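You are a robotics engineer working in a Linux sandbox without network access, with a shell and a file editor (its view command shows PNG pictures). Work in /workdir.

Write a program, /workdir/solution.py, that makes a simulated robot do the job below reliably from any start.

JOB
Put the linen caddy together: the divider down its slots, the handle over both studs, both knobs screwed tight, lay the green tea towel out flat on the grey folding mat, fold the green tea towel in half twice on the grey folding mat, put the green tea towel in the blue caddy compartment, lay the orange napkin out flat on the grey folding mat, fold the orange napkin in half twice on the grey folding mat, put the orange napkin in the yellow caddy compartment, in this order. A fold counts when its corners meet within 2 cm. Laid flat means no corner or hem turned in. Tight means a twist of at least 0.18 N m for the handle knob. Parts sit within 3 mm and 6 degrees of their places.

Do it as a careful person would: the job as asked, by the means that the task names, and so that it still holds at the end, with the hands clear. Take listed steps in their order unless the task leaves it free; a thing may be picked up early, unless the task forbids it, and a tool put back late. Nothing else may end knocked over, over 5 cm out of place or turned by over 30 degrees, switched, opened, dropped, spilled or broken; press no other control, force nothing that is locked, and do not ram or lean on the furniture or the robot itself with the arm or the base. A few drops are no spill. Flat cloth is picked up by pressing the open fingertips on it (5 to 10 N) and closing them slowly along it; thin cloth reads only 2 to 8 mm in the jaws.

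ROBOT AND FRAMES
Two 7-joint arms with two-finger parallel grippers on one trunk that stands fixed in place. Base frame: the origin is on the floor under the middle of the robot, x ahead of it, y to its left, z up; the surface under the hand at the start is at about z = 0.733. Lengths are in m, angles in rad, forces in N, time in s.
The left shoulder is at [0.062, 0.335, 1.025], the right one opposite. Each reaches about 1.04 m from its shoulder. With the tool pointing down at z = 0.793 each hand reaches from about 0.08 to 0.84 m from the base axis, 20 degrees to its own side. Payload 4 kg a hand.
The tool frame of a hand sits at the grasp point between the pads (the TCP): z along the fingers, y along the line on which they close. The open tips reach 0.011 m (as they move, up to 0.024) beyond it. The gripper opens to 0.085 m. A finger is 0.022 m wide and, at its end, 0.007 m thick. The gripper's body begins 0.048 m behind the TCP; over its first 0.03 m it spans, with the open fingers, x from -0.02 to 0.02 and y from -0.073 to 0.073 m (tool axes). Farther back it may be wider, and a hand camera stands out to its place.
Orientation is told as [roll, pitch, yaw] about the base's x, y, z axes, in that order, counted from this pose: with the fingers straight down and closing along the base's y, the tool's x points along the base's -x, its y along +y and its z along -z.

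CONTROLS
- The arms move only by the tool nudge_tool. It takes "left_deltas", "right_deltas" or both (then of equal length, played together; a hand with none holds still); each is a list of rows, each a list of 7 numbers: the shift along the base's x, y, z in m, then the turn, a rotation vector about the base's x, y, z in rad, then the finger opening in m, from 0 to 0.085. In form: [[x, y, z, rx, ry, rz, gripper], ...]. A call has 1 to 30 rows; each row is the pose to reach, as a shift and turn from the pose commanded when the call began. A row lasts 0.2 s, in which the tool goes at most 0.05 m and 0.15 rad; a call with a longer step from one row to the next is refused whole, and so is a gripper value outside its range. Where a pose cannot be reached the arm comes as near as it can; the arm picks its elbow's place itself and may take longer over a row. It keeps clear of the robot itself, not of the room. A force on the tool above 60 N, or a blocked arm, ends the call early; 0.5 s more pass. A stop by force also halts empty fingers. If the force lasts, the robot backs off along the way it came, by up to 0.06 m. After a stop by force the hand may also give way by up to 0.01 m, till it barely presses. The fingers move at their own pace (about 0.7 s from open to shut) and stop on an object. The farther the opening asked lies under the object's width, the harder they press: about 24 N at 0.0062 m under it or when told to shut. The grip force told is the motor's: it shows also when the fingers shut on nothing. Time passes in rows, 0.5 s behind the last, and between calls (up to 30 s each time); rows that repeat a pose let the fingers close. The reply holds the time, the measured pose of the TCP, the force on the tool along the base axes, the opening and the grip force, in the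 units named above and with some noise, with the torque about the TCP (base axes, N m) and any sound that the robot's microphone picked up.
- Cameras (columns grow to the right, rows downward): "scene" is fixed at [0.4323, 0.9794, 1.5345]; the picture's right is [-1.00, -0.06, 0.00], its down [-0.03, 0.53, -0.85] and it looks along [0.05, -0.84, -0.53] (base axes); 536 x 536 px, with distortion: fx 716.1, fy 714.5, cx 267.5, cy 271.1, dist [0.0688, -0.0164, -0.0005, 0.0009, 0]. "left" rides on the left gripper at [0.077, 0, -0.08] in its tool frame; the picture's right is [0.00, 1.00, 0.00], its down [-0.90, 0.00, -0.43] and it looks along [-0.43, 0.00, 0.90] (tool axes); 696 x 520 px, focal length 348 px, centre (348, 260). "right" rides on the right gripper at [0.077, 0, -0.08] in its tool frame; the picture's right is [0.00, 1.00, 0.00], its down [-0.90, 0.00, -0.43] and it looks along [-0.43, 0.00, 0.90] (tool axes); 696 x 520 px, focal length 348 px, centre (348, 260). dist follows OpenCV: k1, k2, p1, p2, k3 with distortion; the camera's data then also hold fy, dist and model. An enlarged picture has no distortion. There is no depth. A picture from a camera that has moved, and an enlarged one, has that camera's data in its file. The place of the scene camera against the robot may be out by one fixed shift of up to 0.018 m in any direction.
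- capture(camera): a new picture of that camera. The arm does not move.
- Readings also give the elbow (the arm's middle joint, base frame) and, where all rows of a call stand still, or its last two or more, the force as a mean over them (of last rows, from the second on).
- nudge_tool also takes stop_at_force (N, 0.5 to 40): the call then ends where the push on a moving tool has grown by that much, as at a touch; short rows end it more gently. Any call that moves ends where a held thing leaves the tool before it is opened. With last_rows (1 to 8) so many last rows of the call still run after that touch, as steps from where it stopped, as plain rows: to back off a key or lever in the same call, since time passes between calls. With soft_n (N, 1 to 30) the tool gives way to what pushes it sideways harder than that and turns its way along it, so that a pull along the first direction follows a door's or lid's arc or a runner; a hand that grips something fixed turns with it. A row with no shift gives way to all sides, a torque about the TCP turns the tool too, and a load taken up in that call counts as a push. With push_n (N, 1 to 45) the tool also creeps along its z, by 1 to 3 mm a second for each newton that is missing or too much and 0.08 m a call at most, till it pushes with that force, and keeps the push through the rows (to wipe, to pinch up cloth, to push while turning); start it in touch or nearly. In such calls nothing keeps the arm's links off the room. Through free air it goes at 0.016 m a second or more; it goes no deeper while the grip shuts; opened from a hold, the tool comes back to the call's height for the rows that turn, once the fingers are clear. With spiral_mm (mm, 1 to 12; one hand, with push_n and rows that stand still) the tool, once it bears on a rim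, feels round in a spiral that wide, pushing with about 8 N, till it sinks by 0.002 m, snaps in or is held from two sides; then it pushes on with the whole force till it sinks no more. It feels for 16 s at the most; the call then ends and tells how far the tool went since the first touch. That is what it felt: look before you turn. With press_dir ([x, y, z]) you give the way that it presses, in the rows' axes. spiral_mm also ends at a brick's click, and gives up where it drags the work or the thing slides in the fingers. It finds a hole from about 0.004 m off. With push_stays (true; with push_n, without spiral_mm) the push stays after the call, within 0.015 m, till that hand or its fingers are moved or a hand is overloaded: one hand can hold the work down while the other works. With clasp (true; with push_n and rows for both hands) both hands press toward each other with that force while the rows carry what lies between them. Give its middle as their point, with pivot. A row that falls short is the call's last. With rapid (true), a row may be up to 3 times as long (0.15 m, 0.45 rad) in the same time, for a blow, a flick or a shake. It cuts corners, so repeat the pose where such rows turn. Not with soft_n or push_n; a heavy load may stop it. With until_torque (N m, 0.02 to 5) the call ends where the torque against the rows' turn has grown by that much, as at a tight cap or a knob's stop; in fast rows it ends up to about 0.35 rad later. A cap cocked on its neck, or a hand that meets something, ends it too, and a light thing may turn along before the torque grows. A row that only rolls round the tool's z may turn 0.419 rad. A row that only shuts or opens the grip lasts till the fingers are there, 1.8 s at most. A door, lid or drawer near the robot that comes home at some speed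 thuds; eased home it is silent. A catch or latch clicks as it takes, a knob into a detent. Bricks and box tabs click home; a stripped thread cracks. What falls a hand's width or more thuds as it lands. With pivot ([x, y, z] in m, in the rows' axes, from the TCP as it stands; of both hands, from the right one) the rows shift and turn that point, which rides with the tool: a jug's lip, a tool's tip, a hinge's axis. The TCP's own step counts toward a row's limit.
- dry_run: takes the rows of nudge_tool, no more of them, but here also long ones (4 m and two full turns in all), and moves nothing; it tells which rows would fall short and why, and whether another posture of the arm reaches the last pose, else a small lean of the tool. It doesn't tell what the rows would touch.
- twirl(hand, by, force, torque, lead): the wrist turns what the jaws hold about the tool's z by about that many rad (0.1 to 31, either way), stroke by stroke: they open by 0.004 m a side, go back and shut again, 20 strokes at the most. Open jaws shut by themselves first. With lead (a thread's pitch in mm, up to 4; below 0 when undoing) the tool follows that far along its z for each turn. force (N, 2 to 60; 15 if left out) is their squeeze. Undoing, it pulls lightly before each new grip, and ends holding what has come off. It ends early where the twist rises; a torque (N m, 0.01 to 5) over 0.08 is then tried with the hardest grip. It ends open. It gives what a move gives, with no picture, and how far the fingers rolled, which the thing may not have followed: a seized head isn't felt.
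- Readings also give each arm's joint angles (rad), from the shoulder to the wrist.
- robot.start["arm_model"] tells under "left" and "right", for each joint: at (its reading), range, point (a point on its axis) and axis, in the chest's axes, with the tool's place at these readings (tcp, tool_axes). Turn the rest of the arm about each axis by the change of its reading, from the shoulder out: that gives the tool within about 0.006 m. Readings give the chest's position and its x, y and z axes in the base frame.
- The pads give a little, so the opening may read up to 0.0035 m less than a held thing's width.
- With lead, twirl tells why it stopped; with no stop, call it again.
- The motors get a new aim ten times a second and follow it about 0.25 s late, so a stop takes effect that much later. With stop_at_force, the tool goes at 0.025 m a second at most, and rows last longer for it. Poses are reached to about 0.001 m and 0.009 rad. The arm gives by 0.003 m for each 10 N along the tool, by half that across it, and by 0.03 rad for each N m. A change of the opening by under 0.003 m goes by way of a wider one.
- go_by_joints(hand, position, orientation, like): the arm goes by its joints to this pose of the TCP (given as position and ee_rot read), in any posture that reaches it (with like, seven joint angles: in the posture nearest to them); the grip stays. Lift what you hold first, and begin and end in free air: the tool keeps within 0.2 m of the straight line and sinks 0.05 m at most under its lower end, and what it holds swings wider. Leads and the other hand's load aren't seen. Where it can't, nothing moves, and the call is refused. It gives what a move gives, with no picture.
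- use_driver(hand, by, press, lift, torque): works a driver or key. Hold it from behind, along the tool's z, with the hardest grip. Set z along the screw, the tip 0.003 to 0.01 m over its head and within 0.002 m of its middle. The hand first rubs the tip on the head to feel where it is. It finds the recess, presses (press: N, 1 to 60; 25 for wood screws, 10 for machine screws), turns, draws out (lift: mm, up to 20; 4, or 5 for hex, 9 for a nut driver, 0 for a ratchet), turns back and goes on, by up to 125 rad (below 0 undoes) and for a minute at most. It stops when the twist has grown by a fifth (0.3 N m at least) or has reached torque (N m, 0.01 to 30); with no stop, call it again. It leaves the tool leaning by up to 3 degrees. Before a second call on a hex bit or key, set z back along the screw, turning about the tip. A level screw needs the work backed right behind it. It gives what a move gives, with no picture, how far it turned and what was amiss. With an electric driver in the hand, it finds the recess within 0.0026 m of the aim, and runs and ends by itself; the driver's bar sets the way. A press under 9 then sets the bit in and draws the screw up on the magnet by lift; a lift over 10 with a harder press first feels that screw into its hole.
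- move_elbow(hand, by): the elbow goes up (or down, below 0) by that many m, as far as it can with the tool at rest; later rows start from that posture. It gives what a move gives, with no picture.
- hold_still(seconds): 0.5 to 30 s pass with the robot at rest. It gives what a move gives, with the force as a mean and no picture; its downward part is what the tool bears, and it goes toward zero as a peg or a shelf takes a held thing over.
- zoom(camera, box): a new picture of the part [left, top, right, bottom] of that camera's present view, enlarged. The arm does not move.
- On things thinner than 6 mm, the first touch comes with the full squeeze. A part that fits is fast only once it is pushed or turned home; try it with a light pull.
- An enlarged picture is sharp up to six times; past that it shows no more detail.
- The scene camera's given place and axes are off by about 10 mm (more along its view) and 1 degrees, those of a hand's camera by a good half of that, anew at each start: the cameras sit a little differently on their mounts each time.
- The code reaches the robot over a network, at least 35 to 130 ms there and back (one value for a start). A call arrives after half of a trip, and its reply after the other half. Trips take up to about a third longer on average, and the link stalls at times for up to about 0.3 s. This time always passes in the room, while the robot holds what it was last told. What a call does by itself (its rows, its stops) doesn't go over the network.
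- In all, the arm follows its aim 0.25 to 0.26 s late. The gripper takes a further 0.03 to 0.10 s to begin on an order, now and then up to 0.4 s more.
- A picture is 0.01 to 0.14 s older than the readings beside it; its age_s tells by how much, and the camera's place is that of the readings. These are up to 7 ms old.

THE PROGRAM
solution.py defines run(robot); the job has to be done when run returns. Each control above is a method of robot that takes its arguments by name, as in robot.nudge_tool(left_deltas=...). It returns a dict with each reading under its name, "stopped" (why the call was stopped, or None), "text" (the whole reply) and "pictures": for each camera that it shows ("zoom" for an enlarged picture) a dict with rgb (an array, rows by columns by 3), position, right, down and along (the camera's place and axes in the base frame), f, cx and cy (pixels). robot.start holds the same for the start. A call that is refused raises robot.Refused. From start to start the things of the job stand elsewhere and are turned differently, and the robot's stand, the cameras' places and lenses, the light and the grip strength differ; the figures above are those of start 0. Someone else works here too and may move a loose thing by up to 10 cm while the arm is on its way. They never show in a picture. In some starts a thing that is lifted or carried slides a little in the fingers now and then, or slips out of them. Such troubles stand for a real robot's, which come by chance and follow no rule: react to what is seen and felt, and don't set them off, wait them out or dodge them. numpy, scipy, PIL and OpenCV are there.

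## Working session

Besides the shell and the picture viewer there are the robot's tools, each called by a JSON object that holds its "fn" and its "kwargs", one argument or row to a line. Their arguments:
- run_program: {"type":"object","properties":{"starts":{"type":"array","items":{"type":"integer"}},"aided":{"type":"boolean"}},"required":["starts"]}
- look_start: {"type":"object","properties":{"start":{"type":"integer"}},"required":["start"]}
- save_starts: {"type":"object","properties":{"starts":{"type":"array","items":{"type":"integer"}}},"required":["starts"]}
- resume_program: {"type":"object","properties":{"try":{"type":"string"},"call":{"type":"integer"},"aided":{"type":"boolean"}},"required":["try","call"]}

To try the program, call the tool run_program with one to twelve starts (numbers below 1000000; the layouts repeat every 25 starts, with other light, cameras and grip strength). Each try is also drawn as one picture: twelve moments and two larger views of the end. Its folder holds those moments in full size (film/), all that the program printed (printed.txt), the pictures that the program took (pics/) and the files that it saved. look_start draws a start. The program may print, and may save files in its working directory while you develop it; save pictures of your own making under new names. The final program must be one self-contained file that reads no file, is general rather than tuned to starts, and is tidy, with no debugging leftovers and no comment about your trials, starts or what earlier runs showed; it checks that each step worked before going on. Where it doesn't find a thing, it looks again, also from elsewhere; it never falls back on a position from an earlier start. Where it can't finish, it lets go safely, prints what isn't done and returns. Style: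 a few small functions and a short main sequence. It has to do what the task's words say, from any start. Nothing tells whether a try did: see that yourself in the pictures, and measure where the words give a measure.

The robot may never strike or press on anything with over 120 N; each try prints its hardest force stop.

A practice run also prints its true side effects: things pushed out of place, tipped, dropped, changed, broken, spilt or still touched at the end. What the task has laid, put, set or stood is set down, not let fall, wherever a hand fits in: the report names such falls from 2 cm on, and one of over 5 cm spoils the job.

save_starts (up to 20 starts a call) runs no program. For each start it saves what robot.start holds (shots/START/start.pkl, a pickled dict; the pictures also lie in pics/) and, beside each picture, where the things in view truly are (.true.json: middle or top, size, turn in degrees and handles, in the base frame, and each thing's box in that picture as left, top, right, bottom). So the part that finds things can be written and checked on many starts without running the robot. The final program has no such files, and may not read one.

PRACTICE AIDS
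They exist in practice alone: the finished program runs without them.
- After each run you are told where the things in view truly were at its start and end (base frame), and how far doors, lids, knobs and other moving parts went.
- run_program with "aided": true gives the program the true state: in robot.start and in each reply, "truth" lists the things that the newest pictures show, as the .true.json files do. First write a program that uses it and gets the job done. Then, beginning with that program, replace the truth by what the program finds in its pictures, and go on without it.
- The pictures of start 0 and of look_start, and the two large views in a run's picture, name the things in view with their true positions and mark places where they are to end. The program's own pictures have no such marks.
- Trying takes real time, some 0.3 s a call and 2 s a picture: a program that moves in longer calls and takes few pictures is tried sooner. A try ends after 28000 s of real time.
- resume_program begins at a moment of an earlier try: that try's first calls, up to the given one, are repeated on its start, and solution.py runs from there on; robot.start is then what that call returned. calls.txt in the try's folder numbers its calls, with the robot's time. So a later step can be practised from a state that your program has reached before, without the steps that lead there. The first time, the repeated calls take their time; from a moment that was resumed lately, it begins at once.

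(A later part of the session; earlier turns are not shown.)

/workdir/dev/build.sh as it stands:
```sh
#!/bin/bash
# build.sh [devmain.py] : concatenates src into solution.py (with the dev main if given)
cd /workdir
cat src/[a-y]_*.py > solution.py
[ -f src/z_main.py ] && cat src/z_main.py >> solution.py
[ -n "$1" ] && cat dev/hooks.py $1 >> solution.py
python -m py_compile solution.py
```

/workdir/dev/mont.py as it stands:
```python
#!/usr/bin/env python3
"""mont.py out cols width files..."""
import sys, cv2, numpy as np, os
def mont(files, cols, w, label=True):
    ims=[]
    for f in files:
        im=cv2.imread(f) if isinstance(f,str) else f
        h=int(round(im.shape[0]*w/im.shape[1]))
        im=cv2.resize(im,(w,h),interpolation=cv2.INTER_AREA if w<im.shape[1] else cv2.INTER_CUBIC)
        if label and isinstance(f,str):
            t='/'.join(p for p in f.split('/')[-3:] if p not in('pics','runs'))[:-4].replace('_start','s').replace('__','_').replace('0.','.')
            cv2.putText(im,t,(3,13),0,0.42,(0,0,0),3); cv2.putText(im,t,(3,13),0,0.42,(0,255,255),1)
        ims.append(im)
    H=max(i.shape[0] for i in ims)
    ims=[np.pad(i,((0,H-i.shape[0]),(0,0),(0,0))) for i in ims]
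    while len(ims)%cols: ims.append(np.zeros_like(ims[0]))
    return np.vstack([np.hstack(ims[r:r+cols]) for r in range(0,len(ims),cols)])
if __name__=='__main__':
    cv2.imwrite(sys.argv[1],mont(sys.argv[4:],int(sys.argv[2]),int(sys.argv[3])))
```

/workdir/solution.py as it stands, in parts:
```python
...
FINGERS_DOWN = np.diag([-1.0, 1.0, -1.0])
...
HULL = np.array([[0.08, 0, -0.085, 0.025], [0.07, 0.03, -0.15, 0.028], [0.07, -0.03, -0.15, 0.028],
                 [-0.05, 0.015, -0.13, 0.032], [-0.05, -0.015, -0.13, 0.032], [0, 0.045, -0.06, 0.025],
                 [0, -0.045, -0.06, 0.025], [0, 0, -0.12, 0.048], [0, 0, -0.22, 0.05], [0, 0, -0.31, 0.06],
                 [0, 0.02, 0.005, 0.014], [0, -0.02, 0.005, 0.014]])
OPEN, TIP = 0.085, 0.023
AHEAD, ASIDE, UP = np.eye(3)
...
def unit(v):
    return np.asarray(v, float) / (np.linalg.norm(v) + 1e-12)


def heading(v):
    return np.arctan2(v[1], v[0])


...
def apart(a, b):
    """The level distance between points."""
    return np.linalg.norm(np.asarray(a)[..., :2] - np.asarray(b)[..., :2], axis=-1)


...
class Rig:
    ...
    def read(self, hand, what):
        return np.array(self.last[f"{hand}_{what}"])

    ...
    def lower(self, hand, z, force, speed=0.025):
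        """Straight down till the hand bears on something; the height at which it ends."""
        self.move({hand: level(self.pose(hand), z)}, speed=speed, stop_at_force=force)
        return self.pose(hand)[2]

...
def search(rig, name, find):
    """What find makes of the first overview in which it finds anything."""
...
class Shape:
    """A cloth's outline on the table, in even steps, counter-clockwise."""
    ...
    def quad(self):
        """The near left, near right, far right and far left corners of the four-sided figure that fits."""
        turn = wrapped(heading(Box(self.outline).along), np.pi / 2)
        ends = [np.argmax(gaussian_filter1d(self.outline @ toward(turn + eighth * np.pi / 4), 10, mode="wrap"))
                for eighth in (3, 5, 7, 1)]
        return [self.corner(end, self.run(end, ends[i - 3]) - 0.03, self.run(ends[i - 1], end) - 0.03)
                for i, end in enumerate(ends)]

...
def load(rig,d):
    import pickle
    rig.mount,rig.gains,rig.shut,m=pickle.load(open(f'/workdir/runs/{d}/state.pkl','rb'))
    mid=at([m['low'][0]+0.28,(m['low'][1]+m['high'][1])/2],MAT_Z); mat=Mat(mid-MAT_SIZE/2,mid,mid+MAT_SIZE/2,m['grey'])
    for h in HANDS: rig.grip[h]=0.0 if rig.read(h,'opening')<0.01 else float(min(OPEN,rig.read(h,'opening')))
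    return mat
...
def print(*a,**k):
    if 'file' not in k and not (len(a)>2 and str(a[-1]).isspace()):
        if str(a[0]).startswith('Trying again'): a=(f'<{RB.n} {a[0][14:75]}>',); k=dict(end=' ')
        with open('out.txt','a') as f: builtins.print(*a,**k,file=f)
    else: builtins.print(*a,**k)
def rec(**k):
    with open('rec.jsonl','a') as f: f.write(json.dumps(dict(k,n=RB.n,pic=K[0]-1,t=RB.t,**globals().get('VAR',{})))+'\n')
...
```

View /workdir/view/a.png

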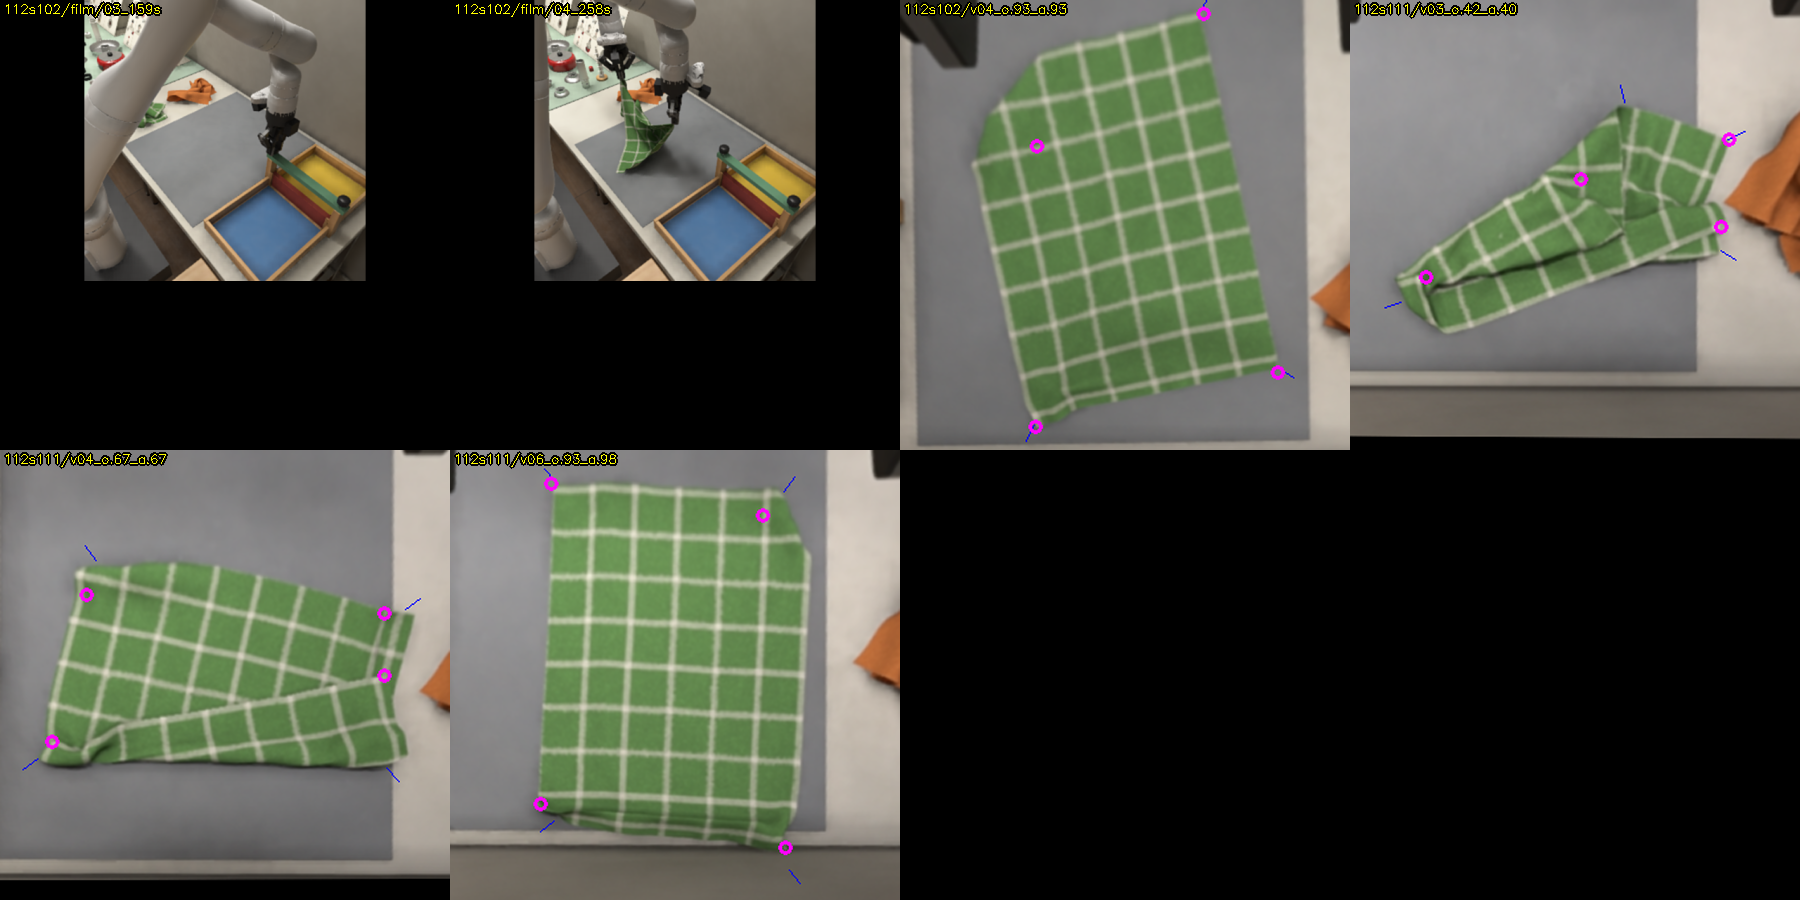

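```bash
cd /workdir && dev/build.sh >/dev/null; cat > dev/t_wall.py <<'E'
import sys,re,glob,pickle; sys.path.insert(0,'/workdir')
from solution import *
np.set_printoptions(precision=3,suppress=True)
for d in sorted(glob.glob('runs/1*_start*')+glob.glob('runs/09*_start*')):
    try: m=pickle.load(open(d+'/state.pkl','rb'))[3]
    except Exception: continue
    n=0; worst=(-1,)
    for l in open(d+'/log.txt'):
        for h,p,r,F,M,o in re.findall(r'\| (\w) p(\[.*?\]) r(\[.*?\]) F(\[.*?\]) M(\[.*?\]) o([-\d.]+)',l):
            p,r,F,M=map(lambda s:np.array(eval(s)),(p,r,F,M))
            if p[0]<m['high'][0]-0.13: continue
            A=Rotation.from_euler('xyz',r).as_matrix()@FINGERS_DOWN; x=(p+HULL[:,:3]@A.T)[:,0]+HULL[:,3]-m['high'][0]
            hit=re.search(r'STOP:stopped in row \d+ \(%s'%h.lower(),l) and ('limit at' in l or 'blocked' in l)
            if hit and n<4: n+=1; print(d[5:],l.split()[0],h,'high',round(m['high'][0],3),'ball',x.argmax(),x.max().round(3),'knuckle',x[5:7].max().round(3),'o',o,p,r,F,M)
            elif not hit and abs(F[0])<1.5 and x.max()>worst[0]: worst=(x.max().round(3),x.argmax(),l.split()[0])
    if worst[0]>0.02: print('   free',d[5:],round(m['high'][0],3),*worst)
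E
python3 dev/t_wall.py | tail -50
```

```text
098_start103 350 R high 0.836 ball 2 -0.018 knuckle -0.06 o 0.0425 [ 0.722 -0.021  0.786] [0.028 0.06  2.4  ] [-0.5 -1.1 -0.4] [ 0.03 -0.01  0.01]
098_start107 230 R high 0.778 ball 4 0.041 knuckle 0.026 o 0.0018 [ 0.748 -0.332  0.816] [-0.091  0.035  0.833] [-8.9  8.4  3.4] [-0.77 -0.64 -0.02]
   free 098_start107 0.778 0.023 6 140
   free 098_start111 0.786 0.022 3 656
098_start115 345 R high 0.788 ball 1 0.028 knuckle 0.012 o 0.0017 [ 0.752 -0.395  0.829] [ 0.056  0.249 -2.239] [-2.4 -3.4 -1. ] [ 0.38 -0.16  0.07]
   free 098_start115 0.788 0.029 4 276
112_start102 160 R high 0.838 ball 6 0.013 knuckle 0.013 o 0.0458 [ 0.792 -0.257  0.882] [-0.061 -0.135  1.141] [-38.1 -20.7  -6.6] [ 1.8  -2.58 -2.17]
112_start102 165 R high 0.838 ball 6 0.015 knuckle 0.015 o 0.0448 [ 0.797 -0.24   0.891] [-0.09  -0.208  1.15 ] [-44.4 -20.2  -6.8] [ 1.99 -3.   -2.96]
112_start102 170 R high 0.838 ball 6 0.013 knuckle 0.013 o 0.0593 [ 0.791 -0.256  0.877] [-0.026 -0.162  1.122] [-40.6 -18.3  -2.9] [ 1.44 -3.29 -2.53]
112_start102 172 R high 0.838 ball 4 0.012 knuckle 0.006 o 0.0455 [ 0.779 -0.276  0.857] [ 0.058 -0.091  1.066] [ 0.4  0.5 -4.1] [0.03 0.01 0.01]
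112_start111 240 L high 0.886 ball 2 -0.074 knuckle -0.08 o 0.0 [ 0.762 -0.102  0.785] [0.002 0.459 2.238] [0.4 1.6 0.7] [0.03 0.01 0.  ]
112_start111 253 L high 0.886 ball 2 -0.072 knuckle -0.081 o 0.0015 [ 0.757 -0.104  0.792] [0.052 0.449 2.21 ] [-4.7  0.2  2.3] [ 0.02 -0.32  0.13]
112_start111 306 R high 0.886 ball 6 -0.08 knuckle -0.08 o 0.0016 [ 0.758 -0.432  0.861] [-0.007 -0.341  0.901] [-5.9  1.3  3.8] [-0.21 -0.48 -0.15]
112_start111 387 R high 0.886 ball 4 -0.079 knuckle -0.081 o 0.002 [ 0.76  -0.435  0.839] [-0.064 -0.26   0.838] [-1.3 -1.8 -2.8] [ 0.24 -0.19  0.06]
   free 112_start116 0.82 0.028 4 337
   free 112_start122 0.83 0.025 4 392
```

```bash
cd /workdir && cat src/c_caddy.py; python3 - <<'E'
import glob,pickle
for d in sorted(glob.glob('/workdir/runs/112_start*')+glob.glob('/workdir/runs/098_start*')):
    m=pickle.load(open(d+'/state.pkl','rb'))[3]; print(d[-12:],m['middle'].round(3)[:2],end='; ')
E
ls runs/112_start111/pics | head -8
```

```text
# ---------------------------------------------------------------- finding the things on the table

Mat, MAT_SIZE = namedtuple("Mat", "low middle high grey"), np.array([0.56, 0.45, 0])
FLOOR_Z, STUD_Z, STUD_SPAN, SLOT_FROM_END = 0.736, 0.868, 0.234, 0.254
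LEAST_TURN = 25  # rad that a knob must have run down its stud before a stiff twist means that it is tight
# Colour, length, width, top when lying on the mat, and the TCP's height to take it, once it has entered and when seated.
Part = namedtuple("Part", "name colour length width top take_z enter_z seat_z")
DIVIDER = Part("divider", "red", 0.212, 0.015, 0.789, 0.782, 0.893, 0.785)
HANDLE = Part("handle", "mint", 0.264, 0.026, 0.749, 0.758, 0.9, 0.875)
KNOB = Part("knob", None, 0.03, 0.03, 0.748, 0.760, 0.903, 0.8985)
PROBES = sorted(((along, across) for along in range(-3, 4) for across in (-1, 0, 1)), key=lambda p: np.hypot(*p))
OVERVIEWS = (([0.56, -0.3, MAT_Z], 0.45), ([0.5, -0.3, MAT_Z], np.pi), ([0.55, -0.25, MAT_Z], 1.5 * np.pi),
             ([0.55, -0.5, MAT_Z], 0.5 * np.pi))


def search(rig, name, find):
    """What find makes of the first overview in which it finds anything."""
    for point, yaw in OVERVIEWS:
        found = find(rig.look(RIGHT, np.array(point), 0.55, yaw))
        if found is not None:
            return found
    raise Failed(f"the {name} is nowhere to be seen")


def table_plan(view, z):
    return Plan(view, np.array([0.55, -0.3, z]), 0.55, 0.002)


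def mat_in(view):
    """The mat: the largest even grey patch. Its colour comes with it."""
    plan = table_plan(view, MAT_Z)
    shade = np.log(plan.rgb + 1)
    dull = plan.seen & (np.ptp(shade, axis=2) < 0.2)
    dull[:, :200] = dull[:, 400:] = dull[:200] = dull[350:] = False
    grey = np.median(plan.rgb[dull], axis=0)
    shade = cv2.blur(shade - np.log(grey + 1), (3, 3))
    for outline in plan.outlines(opened((np.ptp(shade, axis=2) < 0.07) & (np.abs(shade[..., 1] + 0.1) < 0.35), 6))[:1]:
        low, high = np.percentile(outline, [3, 97], axis=0)
        if 0.45 < high[0] - low[0] < MAT_SIZE[0] + 0.03 and abs(high[1] - low[1] - MAT_SIZE[1]) < 0.02:
            middle = at([low[0] + MAT_SIZE[0] / 2, (low[1] + high[1]) / 2], MAT_Z)  # the far edge may lie in shadow
            return Mat(middle - MAT_SIZE / 2, middle, middle + MAT_SIZE / 2, grey)
    return None


def floor_in(view, colour):
    plan = table_plan(view, FLOOR_Z)
    boxes = [Box(o) for o in plan.outlines(opened(coloured(plan.rgb, colour), 2))[:1]]
    return boxes[0] if boxes and boxes[0].width > 0.1 else None


def slot_in(view):
    """The middle of the strip between the caddy's two floors and the way along it."""
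    blue, yellow = floor_in(view, "blue"), floor_in(view, "yellow")
    if blue is None or yellow is None:
        return None
    ways = [toward(heading(blue.along) + quarter * np.pi / 2) for quarter in range(4)]
    quarter = np.argmax(np.dot(ways, yellow.middle - blue.middle))
    end = blue.middle - ways[quarter] * (blue.width if quarter % 2 else blue.length) / 2
    return end + ways[quarter] * SLOT_FROM_END, np.cross(UP, ways[quarter])


def find_stud(rig, near):
    near = at(near, STUD_Z)
    for height in (0.16, 0.15, 0.19):
        found = spot(rig.look(RIGHT, near, height, 0.5 * np.pi, 0), near, 0.0032, 0.02, by_colour=True)
        if found is not None and apart(found, near) < 0.005:
            return found
        near = near if found is None else found
    raise Failed("a stud is not to be seen")


def stud_places(rig):
    middle = search(rig, "caddy", slot_in)[0]
    slot = slot_in(rig.look(RIGHT, middle, 0.38, 0.5 * np.pi, 0.17))
    if slot is None:
        raise Failed("the caddy is not where it was seen")
    return [slot[0] + slot[1] * STUD_SPAN * end for end in (-0.5, 0.5)]


def part_in(plan, part, mat, near):
    """The box of the loose part nearest to a point, or None."""
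    if part.colour:
        mask = closed(coloured(plan.rgb, part.colour), 2)
    else:
        value = plan.rgb.max(axis=2)
        mask = plan.seen & (value < 0.55 * cv2.medianBlur(np.uint8(value.clip(0, 255)), int(0.04 / plan.step) * 2 + 1))
        mask = binary_fill_holes(closed(mask, round(0.004 / plan.step)))
    boxes = [Box(o) for o in plan.outlines(opened(mask, round(0.003 / plan.step)))]
    boxes = [b for b in boxes if -0.008 < b.length - part.length < 0.012 + 0.15 * part.length
             and b.width > 0.8 * part.width and np.all(b.middle[:2] > mat.low[:2] - [0.01, 0.0])
             and np.all(b.middle[:2] < mat.high[:2] + [0.01, 0.1])]
    return min(boxes, key=lambda b: apart(b.middle, near), default=None)


def holes_in(view, box):
    return [spot(view, box.middle + box.along * STUD_SPAN * end, 0.0045, 0.015) for end in (-0.5, 0.5)]


def find_part(rig, mat, part):
    return search(rig, part.name, lambda view: part_in(table_plan(view, part.top), part, mat, mat.middle))


def calibrate(rig, mat, hand):
    """Finds how the hand's camera sits on its mount from the handle's holes, seen from all round."""
    box = find_part(rig, mat, HANDLE)
    marks = np.array([box.middle + box.along * STUD_SPAN * end for end in (-0.5, 0.5)])
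    rig.park(OTHER[hand])
    aim = min(marks, key=lambda m: apart(m, SHOULDER[hand] + 0.3 * AHEAD)) * 0.4 + box.middle * 0.6
    views, sightings = [], []
    for turn, height in ((0.5, 0.38), (1.7, 0.27), (2.9, 0.4), (4.1, 0.27), (5.3, 0.35)):
        views.append(rig.look(hand, aim, height, heading(aim - SHOULDER[hand]) + turn))
        sightings += [(len(views) - 1, m, views[-1].pixels(p)) for m, p in enumerate(holes_in(views[-1], box))
                      if p is not None]
    rig.park(LEFT)
    mount, miss = fit_mount(views, sightings, marks) if len(sightings) > 5 else (None, np.inf)
    if miss > 0.6:
        raise Failed("the handle's holes were not seen well from all round")
    plans = [Plan(view, mat.middle, 0.2, 0.005) for view in views]
    grey = np.median(np.vstack([plan.rgb[plan.seen] for plan in plans]), axis=0)
    rig.mount[hand], rig.gains[hand] = mount, rig.gains[hand] * 125 / grey


# ---------------------------------------------------------------- putting the caddy together

def knob_yaw(rig, box, post, plan):
    """The yaw that keeps the hand and its camera off the caddy's post and the fingers off dark things."""
    def room(yaw):
        x, y = -toward(yaw), toward(yaw + np.pi / 2)
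        corners = box.middle + np.array([0.095 * x, -0.065 * x, 0.06 * y, -0.06 * y, 0.08 * x + 0.04 * y, 0.08 * x - 0.04 * y])
        under = plan.rgb[plan.cells(box.middle + np.outer([-0.035, 0.035], y))].min() / np.median(plan.rgb)
        return min(apart(corners, post).min(), 0.06) + 0.1 * min(under, 0.6) - 0.001 * abs(yaw - np.pi / 2)
    return max(heading(box.middle - SHOULDER[RIGHT]) + np.arange(0.4, 5.9, 0.1), key=room)


def take_part(rig, mat, part, post):
    """Picks the part up after a last look from close by. Gives the pose of the grip."""
    box = find_part(rig, mat, part)
    for _ in range(4):
        yaw = 0.5 * np.pi if part is KNOB else wrist_yaw(RIGHT, box.middle, heading(box.along), 1.5 * np.pi)
        view = rig.look(RIGHT, box.middle, 0.27, yaw, 0 if part is KNOB else 0.38)
        plan = Plan(view, box.middle, 0.25)
        aim, box = box, part_in(plan, part, mat, box.middle) or find_part(rig, mat, part)
        if apart(aim.middle, box.middle) < 0.015 and apart(rig.pose(RIGHT), box.middle) < 0.15:
            break
    if part is KNOB:
        yaw = knob_yaw(rig, box, post, plan)
    else:
        holes = holes_in(view, box) if part is HANDLE else [None]
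        if all(h is not None for h in holes):
            box.middle, box.along = np.mean(holes, axis=0), unit(holes[1] - holes[0])
        yaw = wrist_yaw(RIGHT, box.middle, heading(box.along), yaw)
    grip = reaching(RIGHT, at(box.middle, part.take_z), yaw)
    rig.travel({RIGHT: shifted(grip, 0.045 * UP)}, part.width + 0.024)
    rig.settle(RIGHT, shifted(grip, 0.045 * UP))
    if rig.lower(RIGHT, part.take_z, 8) > part.take_z + 0.004:
        raise Failed(f"the fingers met something on the way to the {part.name}")
    rig.settle(RIGHT, grip)
    rig.fingers([RIGHT], 0)
    if abs(rig.width(RIGHT) - part.width + 0.001) > 0.003:
        rig.fingers([RIGHT], OPEN)
        raise Failed(f"the {part.name} is not in the fingers")
    return rig.pose(RIGHT)


def feel_down(rig, start, z, force):
    """Lowers the held part to a height, trying a little to each side where it catches. True if it gets there."""
    for probe in PROBES:
        above = shifted(level(start, rig.pose(RIGHT)[2]), axes_of(start) @ np.r_[probe, -3] * [0.0013, 0.001, 0.0013])
        if any(probe):
            rig.go({RIGHT: [level(rig.pose(RIGHT), above[2]), above]}, speed=0.02)
            rig.settle(RIGHT, above)
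        if rig.lower(RIGHT, z - 0.003, force, 0.008) < z:
            return True
    return False


def spiral_down(rig, start, z, force):
    """As feel_down, for a part that is held firmly enough to be pressed on."""
    for width in (3, 4):
        if rig.lower(RIGHT, z - 0.003, 2 * force) > z:
            rig.call("nudge_tool", right_deltas=[[0.0] * 7] * 2, push_n=8, spiral_mm=width)
        if rig.pose(RIGHT)[2] < z:
            return True
        rig.go({RIGHT: [level(rig.pose(RIGHT), start[2]), start]})
    return False


def seat_part(rig, part, grip, place, yaw):
    """Lowers the held part into its place, or else lays it back."""
    pitch = grip[4:] @ toward(grip[3])[:2]
    over = pose(at(place, 0.914), yaw, pitch * toward(yaw))
    rig.travel({RIGHT: shifted(over, 0.015 * UP)}, clear=0.96)
    rig.settle(RIGHT, over)
    seated = ((spiral_down if part is KNOB else feel_down)(rig, over, part.enter_z, 1.5)
              and feel_down(rig, rig.pose(RIGHT), part.seat_z + 0.0025, 4.5)
              and abs(rig.lower(RIGHT, part.seat_z - 0.008, 6, 0.008) - part.seat_z) < 0.003)
    if not seated:
        rig.travel({RIGHT: shifted(grip, 0.03 * UP)}, clear=0.96)
        rig.lower(RIGHT, grip[2] - 0.005, 4)
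    rig.fingers([RIGHT], part.width + 0.02)
    if not seated:
        raise Failed(f"the {part.name} did not go into its place")


def fit_bar(rig, mat, part):
    far, near = (find_stud(rig, place) for place in stud_places(rig))
    grip = take_part(rig, mat, part, near)
    middle = (far + near) / 2
    seat_part(rig, part, grip, middle, wrist_yaw(RIGHT, middle, heading(near - far), grip[3]))


def fit_knob(rig, mat, end):
    places = stud_places(rig)
    stud = find_stud(rig, places[end])
    seat_part(rig, KNOB, take_part(rig, mat, KNOB, places[1]), stud, 2.6)


def tighten(rig):
    """Screws the knob between the fingers down till it is tight. One that binds on the way is backed off."""
    turned = 0
    for _ in range(10):
        reply = rig.call("twirl", hand=RIGHT, by=31, lead=1.0, torque=0.25)
        turned += abs(reply["fingers rolled"])
        if reply["stopped"] and turned < LEAST_TURN:
            turned -= abs(rig.call("twirl", hand=RIGHT, by=-min(turned + 0.1, 6), lead=-1.0)["fingers rolled"])
        elif "torque asked" in (reply["stopped"] or ""):
            return
    raise Failed("a knob does not get tight")


def assemble(rig, mat):
    for part in (DIVIDER, HANDLE):
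        retry(5, fit_bar, rig, mat, part)
    for end in (0, 1):
        retry(5, fit_knob, rig, mat, end)
        tighten(rig)
098_start100 [ 0.554 -0.181]; 098_start101 [ 0.648 -0.188]; 098_start103 [ 0.556 -0.192]; 098_start106 [ 0.652 -0.192]; 098_start107 [ 0.498 -0.179]; 098_start109 [ 0.558 -0.29 ]; 098_start111 [ 0.506 -0.289]; 098_start113 [ 0.602 -0.192]; 098_start115 [ 0.508 -0.241]; 098_start118 [ 0.566 -0.227]; 098_start120 [ 0.5   -0.234]; 098_start124 [ 0.552 -0.23 ]; 112_start100 [ 0.552 -0.181]; 112_start101 [ 0.648 -0.187]; 112_start102 [ 0.558 -0.184]; 112_start107 [ 0.498 -0.179]; 112_start109 [ 0.556 -0.29 ]; 112_start110 [ 0.502 -0.18 ]; 112_start111 [ 0.606 -0.28 ]; 112_start113 [ 0.6   -0.192]; 112_start115 [ 0.508 -0.241]; 112_start116 [ 0.54  -0.183]; 112_start118 [ 0.564 -0.228]; 112_start122 [ 0.55  -0.176]; 000_left.json
000_left.png
000_right.json
000_right.png
000_scene.json
000_scene.png
005_right.json
005_right.png
```

```bash
cd /workdir && ls runs/112_start111/pics | grep png | head -8 | tr '\n' ' '; python3 dev/mont.py view/a.png 4 450 $(ls runs/112_start111/pics/*right.png | sed -n '2,4p') $(ls runs/112_start116/pics/*right.png | sed -n '2p'); cat runs/112_start111/pics/005_right.json
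```

```text
000_left.png 000_right.png 000_scene.png 005_right.png 007_right.png 009_right.png 012_right.png 014_right.png {"position": [0.4461, -0.3519, 1.283], "right": [-0.4335, 0.9011, 0.0016], "down": [0.8149, 0.3912, 0.4278], "along": [0.3848, 0.1868, -0.9039], "f": 348.4, "cx": 348.0, "cy": 260.0, "age_s": 0.051}
```

View /workdir/view/a.png

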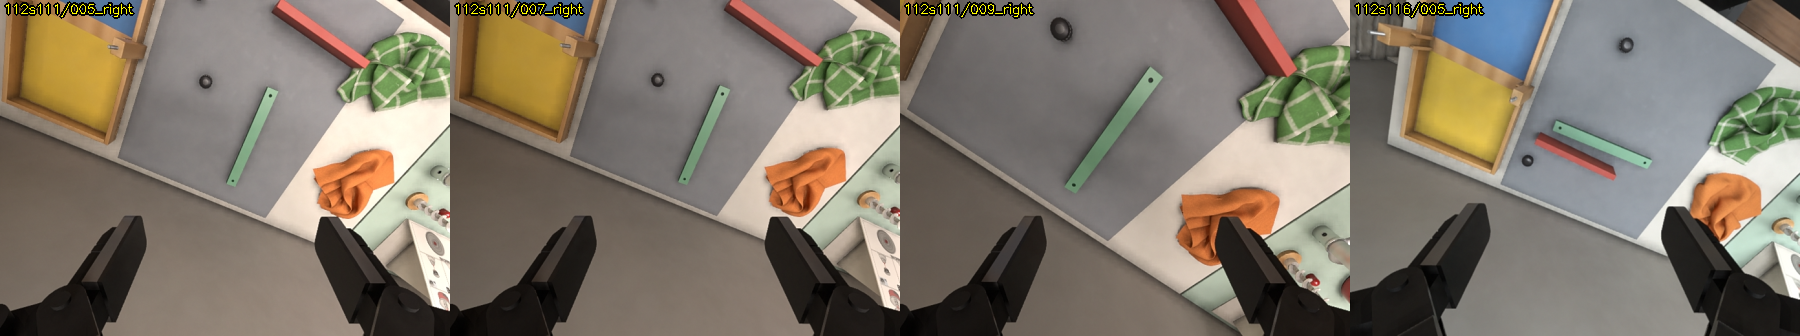

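```bash
cd /workdir && cat dev/ed.py | head -30; python3 dev/mont.py view/a.png 6 320 runs/112_start100/v1[45]_* runs/112_start116/v09_* runs/112_start116/v10_* runs/112_start116/v3[23]_* runs/112_start118/v0[89]_* runs/112_start122/v0[67]_* runs/112_start122/v2[56]_* runs/112_start110/v19_* runs/112_start110/v20_* runs/112_start109/v0[56]_* runs/112_start115/v0[34]_*
python3 - <<'E'
import glob,json,pickle,sys,re
sys.path.insert(0,'/workdir')
from solution import *
np.set_printoptions(precision=0,suppress=True)
for f in sorted(glob.glob('/workdir/runs/112_start*/rec.jsonl')):
    s=f.split('start')[1].split('/')[0]; prev=None; d=f[:-9]
    for l in open(f):
        r=json.loads(l)
        if r['what']=='fold_hanging':
            L=[x for x in open(d+'log.txt') if "'push_n': 8,'left" in x and r['n0']<int(x.split()[0])<r['n']][0]
            P=[np.array(eval(p)) for p in re.findall(r' p(\[.*?\])',L)]; R=[np.array(eval(p)) for p in re.findall(r' r(\[.*?\])',L)]; o=re.findall(r' o([\d.]+) g',L)
            tips=[p+Rotation.from_euler('xyz',q).apply(-UP)*TIP for p,q in zip(P,R)]
            S=pickle.load(open(d+f"s{prev['pic']:02d}.pkl",'rb')); T=np.array(S['truth']['own_corners']); T=T[[int(np.argmax(T@v)) for v in ([-1,1,0],[-1,-1,0],[1,-1,0],[1,1,0])]]
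            u=unit(T[3]+T[2]-T[0]-T[1]); v=np.cross(UP,u)
            print(s,r['cloth'][0],'rot',round(heading(u),2),'flat',' '.join(','.join(map(str,x)) for x in prev['rel']),'sides',prev['sides'],'lean',round(R[0][0],2),round(R[0][1],2),o,'->',r['rel'])
        prev=r
E
```

```text
import re
A,B,C,D,F,Z=[f'/workdir/src/{x}.py' for x in ('a_rig','b_see','c_caddy','d_cloth','e_fold','z_main')]
H='/workdir/dev/hooks.py'; M='/workdir/dev/m_full.py'
def sub(path, old, new, n=1):
    s=open(path).read(); assert s.count(old)>=1,(path,old); open(path,'w').write(s.replace(old,new) if n==0 else s.replace(old,new,n))
def redef(path,name,text):
    s=open(path).read(); m=re.search(rf'^def {name}\(.*?(?=^\S|\Z)'.replace('.*?','[^\n]*\n.*?'),s,re.S|re.M); assert m,name
    open(path,'w').write((s[:m.start()]+(text.strip('\n')+'\n\n\n' if text else '')+s[m.end():]).rstrip('\n')+'\n')
100 g rot -0.04 flat 3,-18,28 2,-4,-2 0,3,5 -1,-1,-2 sides [295, 414, 288, 407] lean 0.01 -0.01 ['0.0026', '0.0023'] -> [[-7, 14, -10], [-1, 6, -1]]
101 g rot 0.0 flat 1,5,-2 -1,1,4 -4,2,10 0,-7,8 sides [288, 406, 290, 411] lean 0.01 -0.0 ['0.0063', '0.0048'] -> [[1, 10, -3], [-4, 7, -10]]
101 o rot -0.11 flat 2,5,-2 1,2,-2 -11,6,6 5,-6,-2 sides [310, 308, 310, 307] lean 0.0 -0.0 ['0.0053', '0.0019'] -> [[2, 0, -1], [-1, 4, -4]]
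107 g rot 0.0 flat 3,5,6 3,12,2 -1,7,11 -17,-4,19 sides [287, 409, 283, 410] lean 0.01 0.0 ['0.006', '0.0067'] -> [[-3, 1, -8], [-6, -9, -6]]
109 g rot -0.01 flat -3,-7,-2 -2,-8,0 -5,7,13 -1,-5,-2 sides [289, 412, 289, 409] lean 0.0 0.0 ['0.0028', '0.0024'] -> [[1, 5, 0], [1, 3, -8]]
109 o rot -0.04 flat -2,-4,-2 2,0,2 6,6,0 -9,-3,11 sides [312, 308, 310, 311] lean 0.01 -0.0 ['0.0018', '0.0044'] -> [[-2, 2, -1], [-1, 1, -8]]
110 g rot -0.03 flat -1,-1,12 -2,-1,-2 -3,-4,1 1,-11,15 sides [287, 411, 288, 407] lean 0.0 -0.0 ['0.0025', '0.0027'] -> [[-2, 2, -12], [-1, 0, -2]]
110 o rot -0.04 flat 1,0,-2 7,-1,3 -2,-4,-2 4,-5,0 sides [301, 310, 312, 306] lean 0.01 -0.01 ['0.0057', '0.0018'] -> [[2, 12, 0], [-5, 6, -3]]
113 g rot -0.0 flat 0,3,4 2,7,11 -4,-3,-2 3,-7,4 sides [291, 412, 288, 404] lean 0.01 0.0 ['0.0023', '0.0022'] -> [[1, -7, -3], [-4, -4, -13]]
113 o rot -0.01 flat 12,0,12 -2,1,-2 -1,3,-2 -4,-4,5 sides [309, 307, 313, 314] lean 0.01 -0.0 ['0.007', '0.0018'] -> [[3, 13, -16], [-1, 9, -2]]
115 g rot 0.04 flat -5,2,-1 -3,0,0 -5,2,11 6,-3,-2 sides [285, 409, 288, 405] lean 0.01 -0.01 ['0.0022', '0.0023'] -> [[-1, 0, -2], [0, -3, -6]]
115 o rot -0.02 flat -3,-1,-2 4,1,3 -9,4,9 2,-4,6 sides [310, 315, 312, 304] lean 0.01 -0.01 ['0.002', '0.0021'] -> [[-1, -3, 0], [-4, 2, -3]]
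116 g rot -0.04 flat 9,-17,16 0,-3,-2 4,-4,-2 -2,-5,5 sides [291, 410, 290, 410] lean 0.01 0.0 ['0.0049', '0.0071'] -> [[-20, 16, -16], [-2, -1, -2]]
116 g rot 0.01 flat 13,-17,-2 -2,-6,-2 -3,14,15 -8,5,-2 sides [289, 404, 290, 413] lean 0.0 -0.0 ['0.0023', '0.0022'] -> [[-11, 22, 6], [-4, 5, -6]]
118 g rot 0.02 flat 11,-12,16 4,-5,5 -13,12,-2 1,-4,-2 sides [286, 412, 289, 405] lean 0.0 -0.0 ['0.0024', '0.0068'] -> [[-13, 12, -11], [10, 12, -8]]
118 o rot 0.13 flat 2,1,-2 5,-4,4 3,4,-2 1,-2,-2 sides [304, 309, 315, 311] lean 0.01 -0.01 ['0.0021', '0.0021'] -> [[4, 9, 0], [-1, 8, -6]]
118 o rot -0.02 flat 3,-8,-2 9,4,5 4,5,-2 -6,-1,8 sides [312, 308, 308, 311] lean 0.01 -0.0 ['0.0024', '0.0079'] -> [[-4, 0, -1], [1, -8, -8]]
122 g rot 0.09 flat 1,-8,10 5,-12,-2 -11,8,-2 2,0,12 sides [286, 411, 288, 408] lean 0.0 -0.0 ['0.0025', '0.0061'] -> [[-7, 9, -17], [13, 16, 0]]
122 g rot 0.05 flat 6,-8,-2 8,-6,7 -3,6,16 -5,-1,-2 sides [286, 412, 289, 403] lean 0.0 -0.0 ['0.0057', '0.0025'] -> [[-4, 13, 6], [-6, 6, -12]]
122 o rot 0.09 flat 1,-7,-2 7,-9,-2 3,1,-1 -1,-2,14 sides [310, 306, 308, 310] lean 0.0 -0.01 ['0.0023', '0.0023'] -> [[-3, -1, 0], [0, -1, -1]]
```

View /workdir/view/a.png

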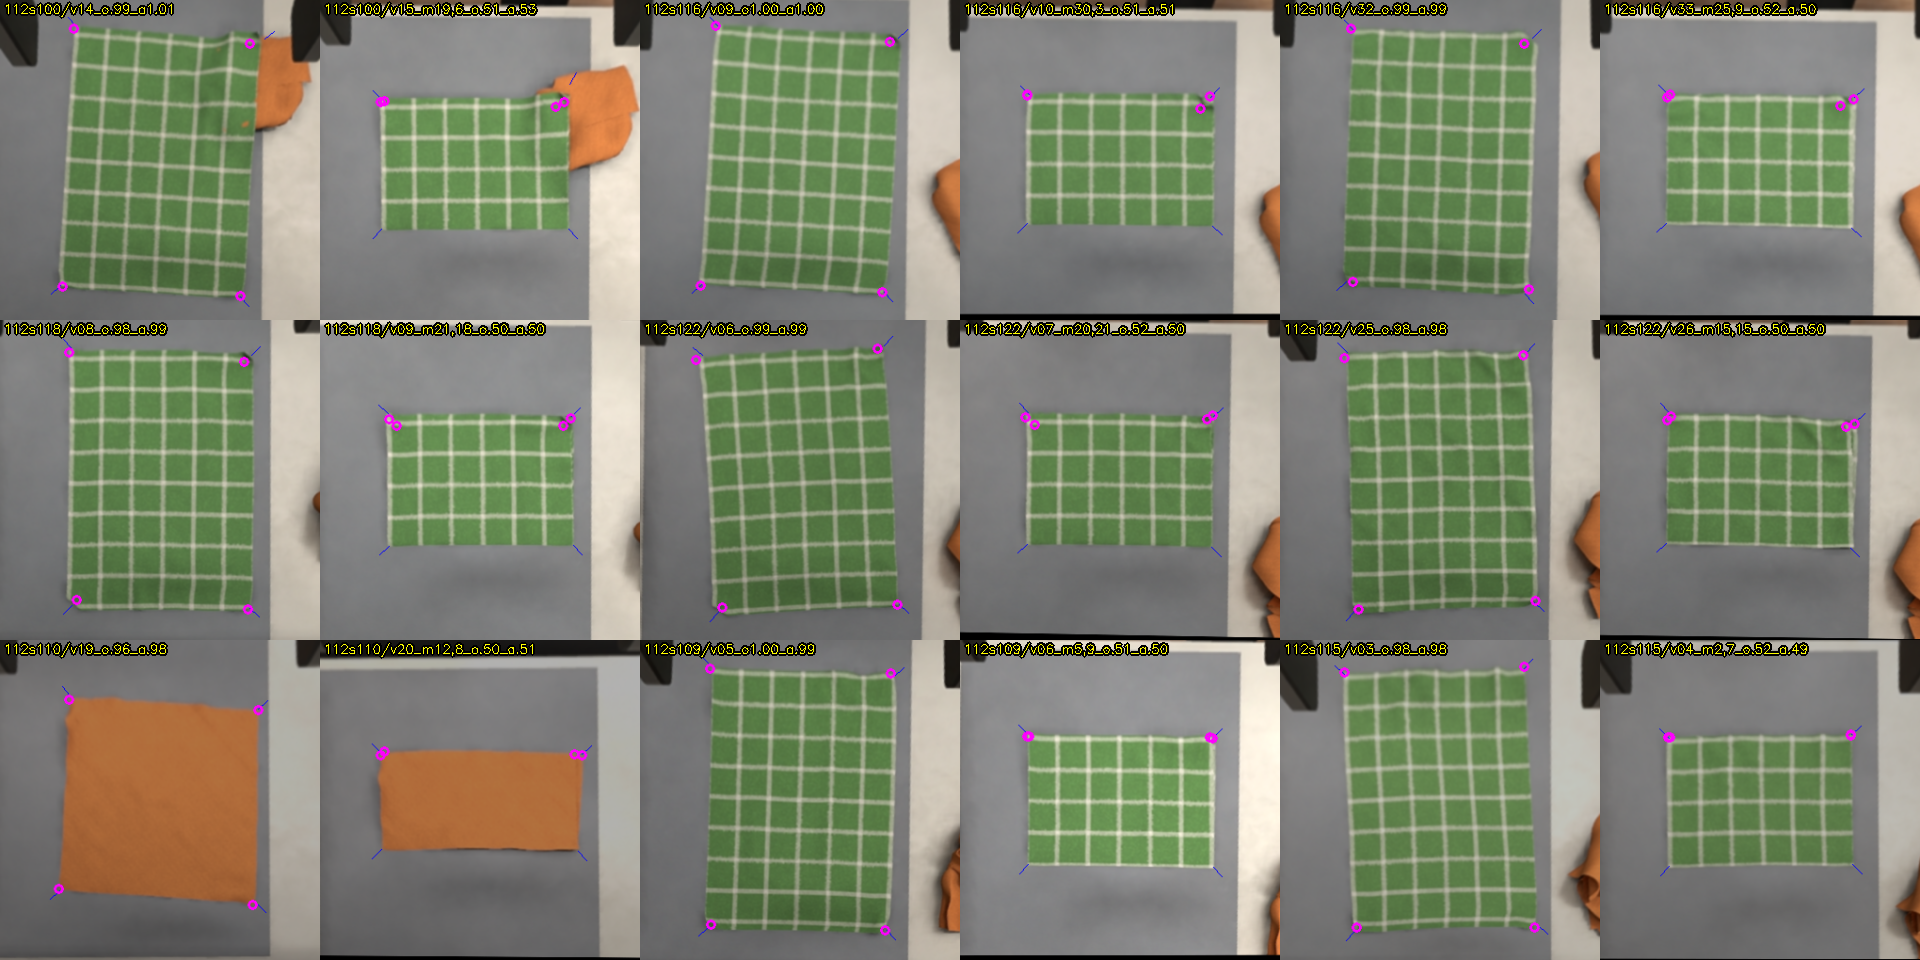

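```bash
cd /workdir && cat > dev/t_tip.py <<'E'
import sys,re,glob,pickle; sys.path.insert(0,'/workdir')
from solution import *
def shape_of(S):
    s=Shape.__new__(Shape); s.outline=S['outline']; return s
for d in sorted(glob.glob(f'/workdir/runs/{sys.argv[1]}_start*')):
    if d[-3:] in('102','111'): continue
    txt=open(d+'/out.txt').read(); line=''
    for k,rest in re.findall(r'\|(\d+)@\d+ o\S+ ([^|]*)',txt):
        S=pickle.load(open(d+f'/s{int(k):02d}.pkl','rb')); o=S['truth']['lies_open']
        if o<0.9:
            if line: print(d[-3:],line); line=''
            continue
        T=np.array(S['truth']['own_corners']); q=shape_of(S).quad(); out={}
        for i,c in enumerate(q):
            j=np.argmin(apart(T,c.point)); a=(T[j]-c.point)@c.inward*1000; z=(T[j][2]-.734)*1000
            if np.hypot(a,z)>12: out[j]=f"{('abcd' if i<2 else 'ABCD')[j]}{a:.0f}/{z:.0f}"
        act='S' if re.search(r'S\d',rest) else 'FLAT' if 'FLAT' in rest else 'x' if '<' in rest else 'L'
        line+=('' if line else S['cloth'][1][0]+k+' ')+'['+' '.join(out[j] for j in sorted(out))+']'+act+' '
    if line: print(d[-3:],line)
E
python3 dev/t_tip.py 112
```

```text
100 g2 [B22/19]L [B-67/0 c18/3]L [b27/9 D12/9]S [b27/9]x [b30/14]S [b12/14]S [b11/14]L [b28/12]S [b12/11]x [b10/11]S [b9/10]x [b9/10]L [b16/30]FLAT 
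100 g20 [c18/15]S [c17/8]S [c15/10]L [b28/15 D9/8]S [b25/14]S [b7/14]L [c17/4]S [c14/3]S [c13/3]L [b18/6 D11/9]S [b18/6]L [B-16/0 d27/0]L 
101 g5 [B14/10]S [B4/12]FLAT 
101 o18 [D11/8]S [D12/8]FLAT 
101 o31 [c10/23]x 
107 g8 [a14/-3 C4/13 D87/1]S [a14/-3 C3/13 D80/1]S [a15/-3 C3/13 D73/1]L [A5/19 B11/8 d71/0]S [B10/8 d70/0]L [a-11/5 D79/1]S [D69/1]S [D40/22]L [B12/9 d59/0]S [B12/9 d72/0]S [B12/9 d72/0]L [B8/11 d61/0]S [B9/11 d74/0]S [B8/11 d75/0]x [B8/11 d75/0]S [B9/11 d76/0]S [B9/11 d75/0]x [B8/11 d75/0]S [B9/11 d68/0]S [B8/11 d68/0]L [B9/10 d56/0]S [B7/10 d67/0]S [B8/10 d63/0]L [d64/0]S [B12/1 d57/0]S [d54/0]L [C6/13 D57/4]S [C7/13 D20/13]S [C6/13 D15/21]FLAT 
109 g3 [B27/6]S [B11/14]L [B9/15]FLAT 
109 o18 [d28/15]L [C10/14]S [C6/11]L [B22/11]S [B9/13]FLAT 
110 g5 [b-0/14 C7/17]FLAT 
110 o19 []FLAT 
113 g3 [B10/8 d13/9]x 
113 g7 [b5/12 D11/7]S [b6/13]S [b6/13]FLAT 
113 o38 [d9/15]S [d9/14]FLAT 
115 g3 [A5/13]FLAT 
115 o17 [D19/12]S [D9/11]FLAT 
116 g3 [D13/16]S [D2/12]L [B28/0 d4/15]S [B29/0 d4/15]S [B29/0 d4/15]L [b33/5]S [b18/18]FLAT 
116 g30 [B28/8 d22/0]S [B13/17 d21/0]S [B13/17 d21/0]FLAT 
118 g4 [A4/18 b15/9]S [A4/17 b16/9]L [b16/18 D15/0]S [b16/18 D18/0]S [b16/18 D18/0]FLAT 
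118 o26 []FLAT 
118 o37 [D16/10]S []FLAT 
122 g3 [A26/2 b14/10]L [b6/12 C-1/14]S [b6/12 C-1/14 D14/0]S [b6/12 C-1/14 D14/0]FLAT 
122 g25 [B6/18]FLAT 
122 o37 [C45/0 D29/18]S [C35/30 D2/16]S [D3/16]FLAT 
```

```bash
cd /workdir && head -c 420 runs/112_start109/out.txt; echo; sed -n '160,172p' runs/112_start109/calls.txt | cut -c1-100; cat dev/m_h.py; cat dev/build.sh dev/last.sh dev/lg.sh
```

```text
[CADDY 84 [0, 4, 7] spiral_down] 
green |0@91 o27 Dr2.8 |1@101 o34_m40,25 l2.3 r7.4 t38 |2@120 o52 r1.8 l1.4 t39 |3@139 o100 S12 |4@150 o100 l2.1 r1.6 t26 |5@169 o100 FLAT GING l2.6 r2.4 |6@186 o51_m5,9 WAYS |7@193 o51_m10,4 OVER r6.9 c2.4 |9@220 o26_m26 BACK |11@229 o26_m24 STOW l5.0 c3.3 IN _m27 
orange |14@259 o28 Dr1.9 |15@269 o34 r1.7 l2.2 t31 |16@287 o52 r1.4 l0.7 t30 <300 a move was cut short (stopped in row 9
160 341.3 s nudge_tool
161 346.3 s nudge_tool
162 349.2 s nudge_tool
163 351.0 s nudge_tool
164 356.1 s nudge_tool
165 357.3 s nudge_tool
166 358.4 s nudge_tool
167 363.5 s nudge_tool
168 366.2 s nudge_tool
169 366.2 s capture
170 369.8 s nudge_tool
171 375.1 s nudge_tool
172 376.3 s nudge_tool
_clamp=clamp
def clamp(rig,hand,*a):
    try: _clamp(rig,hand,*a)
    except Failed: pass
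    print('c',round(rig.width(hand)*1000,2)); tipsnap(rig,hand,'c',0.06); print(mm(TC(CUR[0])-tips_of(rig.pose(hand))))
_go=Rig.go
def go2(self,paths,*a,**k):
    if len(paths)==2 and len(paths[LEFT])==16:
        self.view(RIGHT); T=TC(CUR[0])
        for i in range(0,16,8):
            _go(self,{h:p[i:i+8] for h,p in paths.items()},*a,**k); snap(self,T.mean(0)+[0.03,-0.1,0.05],0.17); print('arc',mm((TC(CUR[0])-T)[T[:,0].argmax()]),mm((TC(CUR[0])-tips_of(self.pose(LEFT)))[T[:,0].argmin()]),self.read(LEFT,'contact_force'))
        return
    _go(self,paths,*a,**k)
    for h in HANDS:
        if self.grip[OTHER[h]]==0 and self.grip[h]==GAPE and list(paths)==[h]: tipsnap(self,h,'s',0.08)
    if traceback.extract_stack()[-2].name=='stow': self.view(RIGHT); print(corners_rel())
    g=gap(self.pose(LEFT),self.pose(RIGHT))
    if g<0.01: print('gap',mm(g))
Rig.go=go2
def run(robot):
    rig=start(robot); print(time.strftime('%X'))
    try:
        mat=load(rig,'042_start11'); rig.view(RIGHT)
        cloth=CUR[0]=NAPKIN
        shape=_find(rig,mat,cloth,np.array(RB.truth[cloth.name]['centre']))
        for step in (fold_hanging,turn_sideways,fold_over): shape=find_cloth(rig,mat,cloth,step(rig,mat,cloth,shape)); print(corners_rel(),mm(shape.sides()),mm(shape.stray()))
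        if 0:
            shape=find_cloth(rig,mat,cloth,turn_back(rig,mat,cloth,shape))
            stow(rig,mat,cloth,shape); floor=find_floor(rig,cloth); s=packet_in(rig,cloth,floor); print(meet(cloth),mm(s.sides()),mm(s.stray()),mm([floor.length,floor.width])); save(rig.view(RIGHT).rgb,'in')
    except Exception: print(traceback.format_exc(chain=False)[-500:])
    finish()
#!/bin/bash
# build.sh [devmain.py] : concatenates src into solution.py (with the dev main if given)
cd /workdir
cat src/[a-y]_*.py > solution.py
[ -f src/z_main.py ] && cat src/z_main.py >> solution.py
[ -n "$1" ] && cat dev/hooks.py $1 >> solution.py
python -m py_compile solution.py
#!/bin/bash
# last.sh n cols width : prints and montages the newest n runs
cd /workdir; rm -f view/a.png
ds=$(ls -dt runs/* | head -${1:-1} | sort -V)
for d in $ds; do echo $d; sed "s/, /,/g; s/  */ /g" $d/printed.txt | cut -c1-${W:-260}; done
f=$(for d in $ds; do ls $d/v*.png 2>/dev/null; done)
[ -n "$f" ] && dev/mont.py view/a.png ${2:-4} ${3:-420} $f
date
#!/bin/bash
# lg.sh run from to
awk -v a=$2 -v b=$3 '$1>=a && $1<=b' /workdir/runs/$1/log.txt | sed -E "s/ M\[[^]]*\]//g; s/ q7=[-0-9.]*//g; s/nudge_tool //; s/_deltas//g; s/\([0-9.]*s\)//; s/\{'left_mean force[^}]*\}//; s/ t=[0-9.]*//; s/([0-9]\.[0-9]{3})[0-9]/\1/g; s/0\././g; s/'//g; s/  */ /g" | cut -c1-${W:-230}
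```

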